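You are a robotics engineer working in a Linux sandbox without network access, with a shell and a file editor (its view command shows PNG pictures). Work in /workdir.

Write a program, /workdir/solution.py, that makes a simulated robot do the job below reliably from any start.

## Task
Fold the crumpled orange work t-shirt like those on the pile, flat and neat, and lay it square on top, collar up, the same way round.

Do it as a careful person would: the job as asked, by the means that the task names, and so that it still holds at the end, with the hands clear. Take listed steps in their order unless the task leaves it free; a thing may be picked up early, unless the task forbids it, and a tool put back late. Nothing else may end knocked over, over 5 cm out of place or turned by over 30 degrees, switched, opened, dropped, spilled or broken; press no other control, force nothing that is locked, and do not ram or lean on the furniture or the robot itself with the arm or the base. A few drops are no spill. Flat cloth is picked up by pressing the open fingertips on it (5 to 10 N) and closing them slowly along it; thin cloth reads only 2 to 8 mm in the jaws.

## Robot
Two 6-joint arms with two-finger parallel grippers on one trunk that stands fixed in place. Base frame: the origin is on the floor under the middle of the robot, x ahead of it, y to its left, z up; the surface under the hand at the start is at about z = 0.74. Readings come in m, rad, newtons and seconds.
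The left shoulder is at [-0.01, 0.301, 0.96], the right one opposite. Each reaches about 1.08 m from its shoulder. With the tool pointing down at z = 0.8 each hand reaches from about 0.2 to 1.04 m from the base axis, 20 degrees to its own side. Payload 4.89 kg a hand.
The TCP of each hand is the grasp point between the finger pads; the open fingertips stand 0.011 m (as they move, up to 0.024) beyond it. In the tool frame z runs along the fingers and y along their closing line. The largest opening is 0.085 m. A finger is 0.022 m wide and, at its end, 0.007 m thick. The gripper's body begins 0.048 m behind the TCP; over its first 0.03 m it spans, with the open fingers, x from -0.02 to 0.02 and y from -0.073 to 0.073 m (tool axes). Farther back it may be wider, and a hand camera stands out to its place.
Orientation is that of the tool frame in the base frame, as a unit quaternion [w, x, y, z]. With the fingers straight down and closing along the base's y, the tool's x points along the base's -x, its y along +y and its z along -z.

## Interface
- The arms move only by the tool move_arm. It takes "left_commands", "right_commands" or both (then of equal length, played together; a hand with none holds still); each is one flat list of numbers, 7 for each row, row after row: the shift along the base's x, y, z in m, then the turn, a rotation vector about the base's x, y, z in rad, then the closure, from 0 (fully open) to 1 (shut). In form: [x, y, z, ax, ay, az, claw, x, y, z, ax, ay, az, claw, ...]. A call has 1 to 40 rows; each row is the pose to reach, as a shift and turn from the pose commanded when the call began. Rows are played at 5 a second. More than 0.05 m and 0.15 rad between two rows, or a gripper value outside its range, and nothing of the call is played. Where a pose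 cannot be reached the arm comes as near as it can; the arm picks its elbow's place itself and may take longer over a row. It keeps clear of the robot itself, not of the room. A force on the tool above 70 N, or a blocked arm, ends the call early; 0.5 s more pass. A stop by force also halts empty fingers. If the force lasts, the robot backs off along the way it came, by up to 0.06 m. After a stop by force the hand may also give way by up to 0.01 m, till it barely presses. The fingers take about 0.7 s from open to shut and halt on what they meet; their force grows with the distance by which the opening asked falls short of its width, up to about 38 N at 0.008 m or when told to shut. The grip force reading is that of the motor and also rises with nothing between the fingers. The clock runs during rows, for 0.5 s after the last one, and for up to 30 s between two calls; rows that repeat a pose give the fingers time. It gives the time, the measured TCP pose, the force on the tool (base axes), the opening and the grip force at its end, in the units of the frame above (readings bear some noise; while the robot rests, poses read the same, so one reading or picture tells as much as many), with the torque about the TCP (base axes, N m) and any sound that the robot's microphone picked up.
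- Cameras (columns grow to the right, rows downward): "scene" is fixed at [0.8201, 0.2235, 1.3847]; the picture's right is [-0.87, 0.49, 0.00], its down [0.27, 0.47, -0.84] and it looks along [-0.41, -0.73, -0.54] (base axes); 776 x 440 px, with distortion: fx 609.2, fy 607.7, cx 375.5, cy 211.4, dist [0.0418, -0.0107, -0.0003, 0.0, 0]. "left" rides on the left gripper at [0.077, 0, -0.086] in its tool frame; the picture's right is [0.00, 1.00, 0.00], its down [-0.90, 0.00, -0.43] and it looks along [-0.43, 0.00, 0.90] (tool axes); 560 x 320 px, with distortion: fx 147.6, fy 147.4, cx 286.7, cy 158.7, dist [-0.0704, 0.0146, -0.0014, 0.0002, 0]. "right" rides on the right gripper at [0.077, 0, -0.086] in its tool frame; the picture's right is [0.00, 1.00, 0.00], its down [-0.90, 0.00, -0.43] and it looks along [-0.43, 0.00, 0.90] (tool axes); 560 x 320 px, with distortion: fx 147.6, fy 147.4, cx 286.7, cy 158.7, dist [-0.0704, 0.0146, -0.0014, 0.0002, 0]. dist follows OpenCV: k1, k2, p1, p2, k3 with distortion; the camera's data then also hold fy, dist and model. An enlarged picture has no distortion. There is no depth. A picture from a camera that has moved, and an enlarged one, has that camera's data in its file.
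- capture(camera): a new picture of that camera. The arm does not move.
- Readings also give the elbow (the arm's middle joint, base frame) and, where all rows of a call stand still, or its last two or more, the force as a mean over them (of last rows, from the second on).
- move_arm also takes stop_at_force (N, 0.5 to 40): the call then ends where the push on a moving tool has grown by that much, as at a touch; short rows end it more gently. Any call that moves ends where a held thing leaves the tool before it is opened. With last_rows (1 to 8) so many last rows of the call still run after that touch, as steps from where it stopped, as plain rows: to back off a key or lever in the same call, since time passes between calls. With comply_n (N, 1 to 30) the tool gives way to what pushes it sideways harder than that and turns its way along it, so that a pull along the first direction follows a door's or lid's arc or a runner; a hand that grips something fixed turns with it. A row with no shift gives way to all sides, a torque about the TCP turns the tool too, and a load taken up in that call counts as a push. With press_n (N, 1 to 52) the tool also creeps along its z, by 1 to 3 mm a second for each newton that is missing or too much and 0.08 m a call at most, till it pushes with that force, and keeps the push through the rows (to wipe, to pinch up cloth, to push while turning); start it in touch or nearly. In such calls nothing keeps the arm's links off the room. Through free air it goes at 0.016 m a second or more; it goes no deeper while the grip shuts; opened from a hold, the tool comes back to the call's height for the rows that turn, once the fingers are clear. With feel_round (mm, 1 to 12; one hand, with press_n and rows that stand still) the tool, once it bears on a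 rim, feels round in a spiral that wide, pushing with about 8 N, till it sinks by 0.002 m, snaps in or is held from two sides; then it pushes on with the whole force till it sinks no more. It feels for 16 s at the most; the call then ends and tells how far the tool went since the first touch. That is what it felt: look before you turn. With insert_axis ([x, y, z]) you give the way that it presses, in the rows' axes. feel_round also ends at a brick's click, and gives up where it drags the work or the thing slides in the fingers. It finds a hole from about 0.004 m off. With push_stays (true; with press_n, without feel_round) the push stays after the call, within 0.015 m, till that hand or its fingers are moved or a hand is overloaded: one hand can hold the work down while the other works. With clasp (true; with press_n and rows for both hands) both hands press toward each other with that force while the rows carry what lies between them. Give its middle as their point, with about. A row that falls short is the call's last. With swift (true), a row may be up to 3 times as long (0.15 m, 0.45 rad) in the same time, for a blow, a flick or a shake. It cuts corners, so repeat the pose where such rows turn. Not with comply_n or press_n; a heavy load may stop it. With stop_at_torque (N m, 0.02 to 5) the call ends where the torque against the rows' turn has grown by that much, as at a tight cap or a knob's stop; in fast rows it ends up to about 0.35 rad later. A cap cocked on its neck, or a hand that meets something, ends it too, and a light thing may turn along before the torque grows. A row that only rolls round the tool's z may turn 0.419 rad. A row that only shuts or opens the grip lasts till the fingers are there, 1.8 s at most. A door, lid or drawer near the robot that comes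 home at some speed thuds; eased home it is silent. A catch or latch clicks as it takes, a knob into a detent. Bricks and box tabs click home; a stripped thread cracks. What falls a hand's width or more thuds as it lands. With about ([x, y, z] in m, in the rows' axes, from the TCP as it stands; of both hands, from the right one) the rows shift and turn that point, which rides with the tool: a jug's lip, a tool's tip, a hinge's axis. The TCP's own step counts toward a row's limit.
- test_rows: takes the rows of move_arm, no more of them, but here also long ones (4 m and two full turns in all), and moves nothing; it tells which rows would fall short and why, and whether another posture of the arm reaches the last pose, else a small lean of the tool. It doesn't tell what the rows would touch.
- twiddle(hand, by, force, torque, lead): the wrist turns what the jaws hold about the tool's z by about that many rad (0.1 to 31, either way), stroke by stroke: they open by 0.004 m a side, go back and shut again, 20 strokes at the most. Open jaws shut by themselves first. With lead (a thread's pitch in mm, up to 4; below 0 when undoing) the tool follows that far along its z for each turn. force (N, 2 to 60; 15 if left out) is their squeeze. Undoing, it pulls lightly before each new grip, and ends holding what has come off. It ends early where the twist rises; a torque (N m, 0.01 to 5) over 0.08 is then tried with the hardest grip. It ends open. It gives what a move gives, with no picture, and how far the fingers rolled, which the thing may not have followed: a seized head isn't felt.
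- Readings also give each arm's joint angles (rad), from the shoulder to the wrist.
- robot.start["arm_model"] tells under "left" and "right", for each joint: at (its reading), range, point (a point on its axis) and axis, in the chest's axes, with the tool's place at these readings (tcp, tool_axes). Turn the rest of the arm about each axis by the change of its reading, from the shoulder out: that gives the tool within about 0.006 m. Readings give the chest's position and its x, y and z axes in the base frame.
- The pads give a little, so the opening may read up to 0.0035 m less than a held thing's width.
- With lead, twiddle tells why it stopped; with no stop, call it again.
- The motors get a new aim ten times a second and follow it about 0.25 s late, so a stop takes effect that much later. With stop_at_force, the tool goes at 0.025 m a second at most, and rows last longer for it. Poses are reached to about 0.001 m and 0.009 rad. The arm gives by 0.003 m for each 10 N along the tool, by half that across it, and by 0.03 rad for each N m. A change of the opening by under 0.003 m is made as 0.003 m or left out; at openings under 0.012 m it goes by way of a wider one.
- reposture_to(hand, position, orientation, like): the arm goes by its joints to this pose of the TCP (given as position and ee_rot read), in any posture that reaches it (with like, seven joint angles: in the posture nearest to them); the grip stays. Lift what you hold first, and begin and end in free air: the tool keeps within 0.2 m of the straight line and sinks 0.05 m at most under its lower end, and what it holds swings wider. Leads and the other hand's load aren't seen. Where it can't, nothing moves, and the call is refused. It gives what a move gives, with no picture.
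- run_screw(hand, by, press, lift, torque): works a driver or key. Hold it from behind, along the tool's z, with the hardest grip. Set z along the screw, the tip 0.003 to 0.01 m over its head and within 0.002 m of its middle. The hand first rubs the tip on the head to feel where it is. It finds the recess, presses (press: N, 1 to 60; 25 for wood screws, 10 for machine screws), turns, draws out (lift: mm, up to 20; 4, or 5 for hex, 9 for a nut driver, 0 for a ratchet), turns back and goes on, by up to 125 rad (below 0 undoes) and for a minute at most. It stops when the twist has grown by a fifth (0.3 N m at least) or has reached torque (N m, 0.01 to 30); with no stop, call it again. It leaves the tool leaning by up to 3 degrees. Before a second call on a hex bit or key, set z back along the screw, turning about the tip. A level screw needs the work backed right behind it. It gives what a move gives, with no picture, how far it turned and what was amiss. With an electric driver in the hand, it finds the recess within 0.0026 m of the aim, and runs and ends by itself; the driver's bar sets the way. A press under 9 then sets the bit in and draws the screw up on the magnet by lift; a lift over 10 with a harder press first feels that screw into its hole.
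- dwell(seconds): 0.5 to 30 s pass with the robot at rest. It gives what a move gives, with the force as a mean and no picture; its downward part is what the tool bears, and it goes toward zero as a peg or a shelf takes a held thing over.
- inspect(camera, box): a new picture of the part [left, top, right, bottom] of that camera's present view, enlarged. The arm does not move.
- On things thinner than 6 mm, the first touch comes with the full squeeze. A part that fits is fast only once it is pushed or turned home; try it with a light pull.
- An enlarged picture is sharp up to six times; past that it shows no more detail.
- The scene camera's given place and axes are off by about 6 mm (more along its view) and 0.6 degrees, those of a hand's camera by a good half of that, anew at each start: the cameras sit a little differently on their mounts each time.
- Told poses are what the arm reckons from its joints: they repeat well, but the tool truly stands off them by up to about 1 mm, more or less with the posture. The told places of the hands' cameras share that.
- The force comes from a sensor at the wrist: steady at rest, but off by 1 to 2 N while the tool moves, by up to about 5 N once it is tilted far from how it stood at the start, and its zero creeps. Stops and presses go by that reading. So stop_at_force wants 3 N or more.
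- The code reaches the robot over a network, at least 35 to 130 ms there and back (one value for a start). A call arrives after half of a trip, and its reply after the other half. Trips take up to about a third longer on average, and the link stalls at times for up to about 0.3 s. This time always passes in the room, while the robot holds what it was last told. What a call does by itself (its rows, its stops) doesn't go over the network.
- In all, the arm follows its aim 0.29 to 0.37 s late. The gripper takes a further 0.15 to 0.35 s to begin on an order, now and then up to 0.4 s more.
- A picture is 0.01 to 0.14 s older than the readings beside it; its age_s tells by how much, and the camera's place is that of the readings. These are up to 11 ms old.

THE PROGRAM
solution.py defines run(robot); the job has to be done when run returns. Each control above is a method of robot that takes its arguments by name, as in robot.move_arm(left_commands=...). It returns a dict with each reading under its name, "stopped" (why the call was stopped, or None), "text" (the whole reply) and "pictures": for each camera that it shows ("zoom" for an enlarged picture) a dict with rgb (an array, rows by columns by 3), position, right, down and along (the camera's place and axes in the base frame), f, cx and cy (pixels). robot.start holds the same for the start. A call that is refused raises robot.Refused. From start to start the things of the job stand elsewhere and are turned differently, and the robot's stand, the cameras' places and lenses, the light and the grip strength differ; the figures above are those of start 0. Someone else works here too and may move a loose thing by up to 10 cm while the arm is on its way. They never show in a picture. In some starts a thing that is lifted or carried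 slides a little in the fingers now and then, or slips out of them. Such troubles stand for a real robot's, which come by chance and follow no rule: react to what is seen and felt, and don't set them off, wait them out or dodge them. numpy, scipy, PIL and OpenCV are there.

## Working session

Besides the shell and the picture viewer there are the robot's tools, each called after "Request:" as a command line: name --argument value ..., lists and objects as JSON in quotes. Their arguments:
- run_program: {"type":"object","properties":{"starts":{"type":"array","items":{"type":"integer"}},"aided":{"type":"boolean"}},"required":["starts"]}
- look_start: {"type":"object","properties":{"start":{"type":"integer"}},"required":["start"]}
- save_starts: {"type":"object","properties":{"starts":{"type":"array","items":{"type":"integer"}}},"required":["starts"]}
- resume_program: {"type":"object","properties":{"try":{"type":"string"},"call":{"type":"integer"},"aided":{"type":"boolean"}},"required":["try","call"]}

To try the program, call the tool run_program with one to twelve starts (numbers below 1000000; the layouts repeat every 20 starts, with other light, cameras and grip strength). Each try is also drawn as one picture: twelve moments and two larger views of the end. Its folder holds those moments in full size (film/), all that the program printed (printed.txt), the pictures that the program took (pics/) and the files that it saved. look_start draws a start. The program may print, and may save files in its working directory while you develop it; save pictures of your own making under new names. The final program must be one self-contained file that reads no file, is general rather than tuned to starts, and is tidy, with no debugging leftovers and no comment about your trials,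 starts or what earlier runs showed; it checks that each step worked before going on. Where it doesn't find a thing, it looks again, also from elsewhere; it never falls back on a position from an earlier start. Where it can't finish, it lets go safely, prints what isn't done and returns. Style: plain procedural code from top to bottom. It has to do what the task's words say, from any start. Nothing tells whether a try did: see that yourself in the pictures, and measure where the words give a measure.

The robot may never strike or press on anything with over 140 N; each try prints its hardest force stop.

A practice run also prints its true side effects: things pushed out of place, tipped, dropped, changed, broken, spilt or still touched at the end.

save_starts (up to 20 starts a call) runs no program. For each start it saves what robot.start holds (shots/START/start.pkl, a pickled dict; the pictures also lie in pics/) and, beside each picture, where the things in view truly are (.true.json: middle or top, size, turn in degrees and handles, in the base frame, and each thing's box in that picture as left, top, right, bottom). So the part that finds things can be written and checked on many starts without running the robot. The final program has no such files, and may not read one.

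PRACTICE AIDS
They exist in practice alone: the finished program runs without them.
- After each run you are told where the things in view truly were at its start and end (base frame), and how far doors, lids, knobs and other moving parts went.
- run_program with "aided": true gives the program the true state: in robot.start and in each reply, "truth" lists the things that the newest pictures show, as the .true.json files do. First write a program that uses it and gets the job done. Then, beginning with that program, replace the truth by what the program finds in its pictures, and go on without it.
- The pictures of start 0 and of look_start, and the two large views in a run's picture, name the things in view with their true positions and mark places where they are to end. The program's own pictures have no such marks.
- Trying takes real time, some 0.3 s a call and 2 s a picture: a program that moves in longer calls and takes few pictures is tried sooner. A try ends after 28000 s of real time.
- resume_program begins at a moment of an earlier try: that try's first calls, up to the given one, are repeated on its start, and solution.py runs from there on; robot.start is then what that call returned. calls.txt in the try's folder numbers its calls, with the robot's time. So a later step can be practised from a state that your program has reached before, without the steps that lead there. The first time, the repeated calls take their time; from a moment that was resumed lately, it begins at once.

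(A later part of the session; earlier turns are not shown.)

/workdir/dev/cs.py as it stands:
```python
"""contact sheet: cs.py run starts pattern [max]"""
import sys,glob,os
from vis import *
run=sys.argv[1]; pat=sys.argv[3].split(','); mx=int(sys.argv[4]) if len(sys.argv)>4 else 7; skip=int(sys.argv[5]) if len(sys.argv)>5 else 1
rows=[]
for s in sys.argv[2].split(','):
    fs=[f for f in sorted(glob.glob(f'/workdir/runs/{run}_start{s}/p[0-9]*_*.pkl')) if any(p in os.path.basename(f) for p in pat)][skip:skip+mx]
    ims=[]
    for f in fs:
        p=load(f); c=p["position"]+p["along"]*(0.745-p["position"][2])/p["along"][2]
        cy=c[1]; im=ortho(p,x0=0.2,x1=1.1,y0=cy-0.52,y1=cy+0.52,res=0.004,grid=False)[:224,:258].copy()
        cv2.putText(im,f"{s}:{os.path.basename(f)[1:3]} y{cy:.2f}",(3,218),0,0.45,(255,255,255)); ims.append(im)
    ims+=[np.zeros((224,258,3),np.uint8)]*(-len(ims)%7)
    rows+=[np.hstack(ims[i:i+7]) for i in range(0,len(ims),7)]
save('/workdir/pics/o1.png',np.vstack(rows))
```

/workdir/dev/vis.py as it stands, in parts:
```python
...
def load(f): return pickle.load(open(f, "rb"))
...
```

```bash
cd /workdir/dev; python3 lg.py 021_start7 | cut -c1-200 | grep -v "^     T"; grep -n -B3 -A6 "take" ../runs/021_start79/log.txt | cut -c1-230 | sed -n 1,200p | tail -75; python3 - <<'E'
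import json,glob
f=sorted(glob.glob('/workdir/shots/0/pics/*scene*.true.json'))[0]
for t in json.load(open(f)) if isinstance(json.load(open(f)),list) else json.load(open(f)).values(): print(str(t)[:400])
E
```

```text
== 021_start70
 #2 t8 th320 s0.53 A0.045 pr0 [] e0007 p(3.5,8.4) p(3.5,4.0) L0.604
 #5 t98 th341 s1.28 A0.191 pr1 [1] e0729 p(4.8,2.4) SPREAD
 #6 t135 th355 s1.71 A0.297 pr1 [-1, 1] e9999 l0.621,0.632 w0.398 p(3.5,3.5)
   taut 0.398 0.044 from 0.385
   H[0.515,0.334,-1.584]creases7.6length0.358rough0.001sides0.217-0.237shoulders0.325collar1.0
   H[0.515,0.334,-1.585]creases7.68length0.358rough0.001sides0.217-0.237shoulders0.325collar1.0 p(3.3,4.4) p(7.9,8.4)
   PACKET 13 [0.765, -0.068, -1.537] creases 1.92 level [0.009, 0.01, 0.003, -0.002] min [0.008, 0.008, -0.007, -0.004] far [0.01, 0.018, 0.004, -0.015] print 25.6 [0.008, -0.016]
   home [0.771, -0.473, -1.56] [0.025, 0.015, 0.01]
   AMISS ['its size is off'] p(0.0)
   [END] real 3773 call 117 clk 323.1 stop None 
== 021_start72
 #2 t8 th330 s0.53 A0.046 pr0 [] e0008 p(3.2,9.2) p(2.9,3.2) L0.716
 #5 t102 th20 s0.85 A0.188 pr1 [] e0773 p(5.3) p(3.2,4.8) L0.73
 #7 t170 th194 s0.67 A0.138 pr0 [] e5016 p(1.6) p(5.3,1.6) L0.732
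 #9 t237 th236 s0.79 A0.197 pr0 [] e5008 p(3.2) p(3.2,2.9) p(5.6,2.9) L0.694
 #12 t343 th171 s0.78 A0.181 pr0 [] e6064 p(3.2) p(2.4,2.9) L0.731
 #14 t415 th315 s0.83 A0.192 pr1 [1] e0708 p(2.4,3.2) SPREAD
 #15 t450 th10 s1.62 A0.309 pr1 [-1, 1] e9999 l0.624,0.631 w0.408 p(1.9,3.2)
   taut 0.408 0.059 from 0.369
   H[0.308,0.114,-1.571]creases0.96length0.35rough0.001sides0.232-0.272shoulders0.334collar0.971
   H[0.308,0.112,-1.564]creases1.44length0.351rough0.001sides0.232-0.274shoulders0.333collar0.971 STOP:stopped in row 6 (left hand): the held t p(5.6,1.9)
   PACKET 22 [0.563, -0.274, -1.526] creases 3.32 level [-0.001, 0.003, 0.006, 0.0] min [-0.007, -0.006, -0.005, -0.008] far [0.001, 0.008, 0.01, -0.021] print 33.76 [-0.016, -0.039]
   home [0.567, -0.675, -1.557] [0.009, 0.014, 0.013]
   AMISS []
   [END] real 4852 call 204 clk 574.5 stop None 
== 021_start73
 #2 t8 th196 s0.53 A0.045 pr0 [] e0006 p(7.6,3.6) p(5.6,3.2) L0.647
 #5 t100 th186 s0.66 A0.107 pr0 [] e9033 p(3.2) p(2.7,3.2) L0.71
 #7 t163 th91 s0.94 A0.233 pr0 [] e9990 p(3.6) p(3.2,4.4) L0.708
 #9 t234 th230 s1.60 A0.196 pr0 [-1] e8009 p(3.2,2.4) SPREAD
 #10 t269 th184 s1.76 A0.266 pr1 [1, -1] e9999 l0.540,0.565 w0.415 p(6.0,2.4) FLIPs
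 #11 t305 th174 s1.83 A0.286 pr0 [1, -1] e9999 l0.573,0.559 w0.441 p(2.7,2.7) FLIPs
 #12 t341 th175 s1.72 A0.286 pr1 [1, -1] e9879 l0.580,0.549 w0.444 p(2.7,3.2) FLIPs
 #13 t374 th174 s1.82 A0.287 pr0 [1, -1] e9999 l0.557,0.617 w0.423 p(2.7,3.6) FLIPs
 #14 t410 th176 s2.08 A0.317 pr1 [] e9999 l0.629,0.624 w0.443 p(4.0,3.2)
   taut 0.443 0.022 from 0.44
   H[0.414,0.206,-1.554]creases2.08length0.355rough0.001sides0.239-0.244shoulders0.324collar1.0
   H[0.414,0.203,-1.547]creases1.48length0.356rough0.001sides0.236-0.247shoulders0.326collar1.0 p(5.2,5.2)
   PACKET 21 [0.566, -0.275, -1.495] creases 0.08 level [0.002, 0.012, 0.007, -0.004] min [-0.002, 0.007, -0.002, -0.005] far [0.003, 0.015, 0.01, -0.014] print 27.16 [0.018, -0.015]
   home [0.572, -0.38, -1.552] [0.006, 0.033, 0.018]
   AMISS []
   [END] real 4962 call 193 clk 519.9 stop None 
== 021_start76
 #2 t8 th340 s0.52 A0.046 pr0 [] e0006 p(3.3,12.3) p(3.3,2.4) L0.697
 #5 t96 th26 s0.90 A0.2 pr1 [] e0794 p(4.4) p(6.8,2.9) L0.713
 #7 t169 th304 s0.62 A0.171 pr0 [1] e0808 p(2.4,2.9) SPREAD
 #8 t205 th15 s1.21 A0.164 pr0 [] e0908 p(3.3) p(3.3,3.5) p(5.5,3.3) L0.766
 #11 t314 th311 s1.67 A0.206 pr1 [1] e0909 p(3.5,3.5) SPREAD
 #12 t356 th359 s1.90 A0.298 pr1 [-1, 1] e9999 l0.629,0.609 w0.415 p(2.9,5.5)
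   taut 0.415 0.049 from 0.44
   H[0.405,0.192,-1.58]creases0.0length0.362rough0.001sides0.225-0.251shoulders0.332collar1.0
   H[0.405,0.192,-1.579]creases0.0length0.362rough0.001sides0.225-0.251shoulders0.332collar1.0 p(4.0,3.3) p(8.4,5.9)
   PACKET 19 [0.567, -0.274, -1.507] creases 0.0 level [0.003, 0.018, -0.007, -0.006] min [-0.001, 0.015, -0.009, -0.006] far [0.004, 0.019, -0.002, -0.014] print 25.28 [0.019, -0.016]
   home [0.573, -0.48, -1.557] [0.006, 0.043, 0.002]
   AMISS ['the pile is not in its place']
   [END] real 4759 call 174 clk 495.0 stop None 
== 021_start79
 #2 t8 th330 s0.49 A0.048 pr0 [] e0007 p(3.5,12.1) p(3.5,2.9) L0.729
 #5 t100 th321 s1.35 A0.199 pr1 [1] e0909 p(3.3,3.3) SPREAD
 #6 t133 th356 s1.77 A0.306 pr1 [-1, 1] e9999 l0.632,0.634 w0.433 p(0.0,4.0)
 #7 t159 th356 s1.76 A0.3 pr1 [-1, 1] e9999 l0.620,0.614 w0.434 p(7.3,3.5)
   taut 0.434 0.027 from 0.387
 #8 t206 th106 s0.66 A0.052 pr0 [] e0008 p(1.5) STOP:stopped in row 9 (right hand): the held 
 #9 t228 th101 s0.61 A0.067 pr1 [] e0008 p(0.0)
 #10 t252 th321 s0.60 A0.065 pr0 [] e0008 p(4.4) p(4.4,4.0) p(4.8,4.0) L0.757
 #13 t358 th331 s0.54 A0.112 pr0 [] e0605 p(2.9) p(2.9,2.9) L0.691
 #15 t429 th156 s1.00 A0.21 pr0 [] e7093 p(2.4) p(2.4,7.3) L0.715
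 #17 t499 th344 s0.78 A0.132 pr0 [] e0636 p(4.0) p(3.5,3.3) p(3.3,7.3) L0.764
 #20 t603 th229 s1.74 A0.215 pr1 [-1] e9009 p(4.8,3.3) SPREAD
   [down] real 5192 call 219 clk 635.7 stop None
19-[LOOK] real 2038 call 36 clk 99.6 stop None | l [0.42, 0.6204, 1.1508] F[0.0, 0.0, 1.5] w0.0847 g0.0 | r [0.6072, -0.0002, 1.2921] F[0.5, -0.5, 0.6] w0.0851 g0.0
20-  fit 5 [0.335, -0.226, 5.602] score 1.35 area 0.199 print 1 sides [1]
21-  edges [0.0, 0.927, 0.016, 0.982] lengths [0.613, 0.607] width 0.3
22:take [0.85, 0.112] [0.528, -0.346] -35.109 -1.0 [[90, 0], [90, 0]]
23-[closed] real 2112 call 40 clk 112.2 stop None | l [0.8506, 0.1121, 0.7661] F[-1.4, 1.1, 7.4] w0.0033 g28.5 | r [0.5278, -0.3457, 0.768] F[0.5, 0.1, 6.1] w0.0035 g24.6
24-[pinched] real 2132 call 41 clk 113.8 stop None | l [0.8498, 0.1122, 0.7746] F[0.0, 0.0, 0.1] w0.0033 g28.0 | r [0.5278, -0.3459, 0.7778] F[0.6, -0.2, -0.1] w0.0033 g24.2
25-spread 1 over False sleeve False 0.931 -0.08
26-[hanging] real 2228 call 43 clk 120.6 stop None | l [0.3506, 0.2121, 1.3301] F[0.0, -1.2, -0.2] w0.0033 g27.3 | r [0.3511, -0.3727, 1.3316] F[0.3, 1.2, -0.2] w0.0033 g24.4
27-[down] real 2288 call 44 clk 125.9 stop None | l [0.93, 0.2003, 0.7767] F[-0.4, 0.1, 0.2] w0.0033 g28.2 | r [0.9305, -0.3602, 0.7778] F[-0.1, -0.1, 0.1] w0.0033 g24.2
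28-[LOOK] real 2310 call 48 clk 133.1 stop None | l [0.4193, 0.6204, 1.1467] F[0.4, 0.0, 0.5] w0.0827 g0.1 | r [0.6079, -0.0478, 1.2892] F[0.9, 0.1, 0.6] w0.0851 g0.1
29-  fit 6 [0.701, -0.38, -0.078] score 1.771 area 0.306 print 1 sides [-1, 1]
30-  edges [1.0, 1.0, 1.0, 1.0] lengths [0.632, 0.634] width 0.433
31:take [0.5, -0.051] [0.932, -0.084] 85.551 0.06 [[-105, 0], [-90, 0]]
32-[closed] real 2464 call 52 clk 150.5 stop None | l [0.488, -0.0459, 0.7665] F[0.3, -2.3, 10.9] w0.0 g9.6 | r [0.9286, -0.0845, 0.7684] F[0.7, 0.2, 7.5] w0.0044 g32.7
33-[pinched] real 2484 call 53 clk 152.1 stop None | l [0.488, -0.0464, 0.7749] F[-0.3, -2.7, 1.3] w0.0 g9.2 | r [0.9283, -0.0845, 0.7764] F[0.7, 0.0, 0.3] w0.004 g32.6
34-[LOOK] real 2512 call 57 clk 158.8 stop None | l [0.4197, 0.6187, 1.146] F[0.2, -0.3, 0.5] w0.0845 g0.0 | r [0.6074, -0.0613, 1.2877] F[0.3, 0.1, 0.1] w0.0836 g0.0
35-  fit 7 [0.702, -0.382, -0.078] score 1.757 area 0.3 print 1 sides [-1, 1]
36-  edges [1.0, 1.0, 1.0, 1.0] lengths [0.62, 0.614] width 0.434
37:take [0.502, -0.057] [0.936, -0.083] 86.546 0.06 [[-105.0, 0.0], [-90.0, 0.0]]
38-[closed] real 2620 call 61 clk 176.1 stop None | l [0.4904, -0.0543, 0.7659] F[0.4, -4.2, 10.1] w0.0077 g5.8 | r [0.9324, -0.0837, 0.7678] F[0.7, -0.2, 7.1] w0.0077 g4.4
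39-[pinched] real 2645 call 62 clk 178.4 stop None | l [0.4909, -0.0539, 0.7743] F[0.1, -2.9, 1.9] w0.0073 g5.2 | r [0.9323, -0.0838, 0.7762] F[0.3, -0.3, 0.4] w0.0035 g32.8
40-    ! stopped stopped in row 2 (left hand): the force on the tool changed by as much as was asked; the commanded pose now lies on the row's line, as far along as the tool got
41-[taut] real 2734 call 64 clk 185.1 stop stopped in row 2 (left hand): the force on the tool changed by as much as was asked; the commanded pose now lies on the row's line, as far along as the tool got | l [0.7198, 0.533, 1.2199
42-taut 0.434 0.027 from 0.387
43-[LOOK] real 2960 call 72 clk 205.6 stop None | l [0.4205, 0.6194, 1.1501] F[1.0, 0.2, 0.5] w0.0845 g0.0 | r [0.6079, 0.0001, 1.2918] F[0.8, 0.0, -0.1] w0.0851 g0.1
--
126-[LOOK] real 5055 call 211 clk 602.7 stop None | l [0.4194, 0.6205, 1.1501] F[-0.2, -0.8, 1.1] w0.0827 g0.1 | r [0.608, -0.0004, 1.2918] F[0.5, -0.4, 0.1] w0.0827 g0.0
127-  fit 20 [0.333, 0.206, 4.001] score 1.743 area 0.215 print 1 sides [-1]
128-  edges [1.0, 0.0, 0.032, 1.0] lengths [0.612, 0.611] width 0.342
129:take [0.5, 0.372] [0.894, -0.036] 44.0 -1.0 [[90, 0], [90, 0]]
130-[closed] real 5122 call 215 clk 622.2 stop None | l [0.4995, 0.372, 0.766] F[-1.2, 1.1, 6.8] w0.0084 g3.6 | r [0.8918, -0.0335, 0.7681] F[-0.9, 0.5, 7.7] w0.0033 g28.1
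131-[pinched] real 5132 call 216 clk 623.7 stop None | l [0.4994, 0.3719, 0.7753] F[0.4, -0.2, 0.9] w0.0048 g27.6 | r [0.8913, -0.0336, 0.7761] F[0.5, -0.1, 0.0] w0.0033 g27.7
132-spread -1 over False sleeve False 0.931 -0.037
133-[hanging] real 5169 call 218 clk 630.5 stop None | l [0.3511, 0.2595, 1.3312] F[-0.3, -0.3, 0.9] w0.0044 g26.3 | r [0.3508, -0.3325, 1.3301] F[1.0, 0.4, -1.3] w0.0033 g27.6
134-[down] real 5192 call 219 clk 635.7 stop None | l [0.9311, 0.2473, 0.7772] F[-0.7, 0.3, 1.3] w0.0044 g26.7 | r [0.9302, -0.3209, 0.7761] F[-0.1, -0.1, -0.2] w0.0033 g27.5
0.0
[{'name': 'orange work t-shirt', 'centre': [0.573, -0.493, 0.781], 'corners': [[0.713, -0.477, 0.742], [0.563, -0.373, 0.748], [0.429, -0.469, 0.752], [0.573, -0.607, 0.769]], 'top_z': 0.881, 'own_corners': [[0.433, -0.467, 0.742], [0.571, -0.475, 0.741], [0.497, -0.58, 0.743], [0.494, -0.423, 0.741]], 'lies_open': 0.13, 'neck': [0.713, -0.484, 0.749], 'box': [204, 220, 383, 349]}]
```

```bash
cd /workdir/dev; python3 cs.py 021 60,63,72,73,76,79 shirt 14 1
```

```text
(no output)
```

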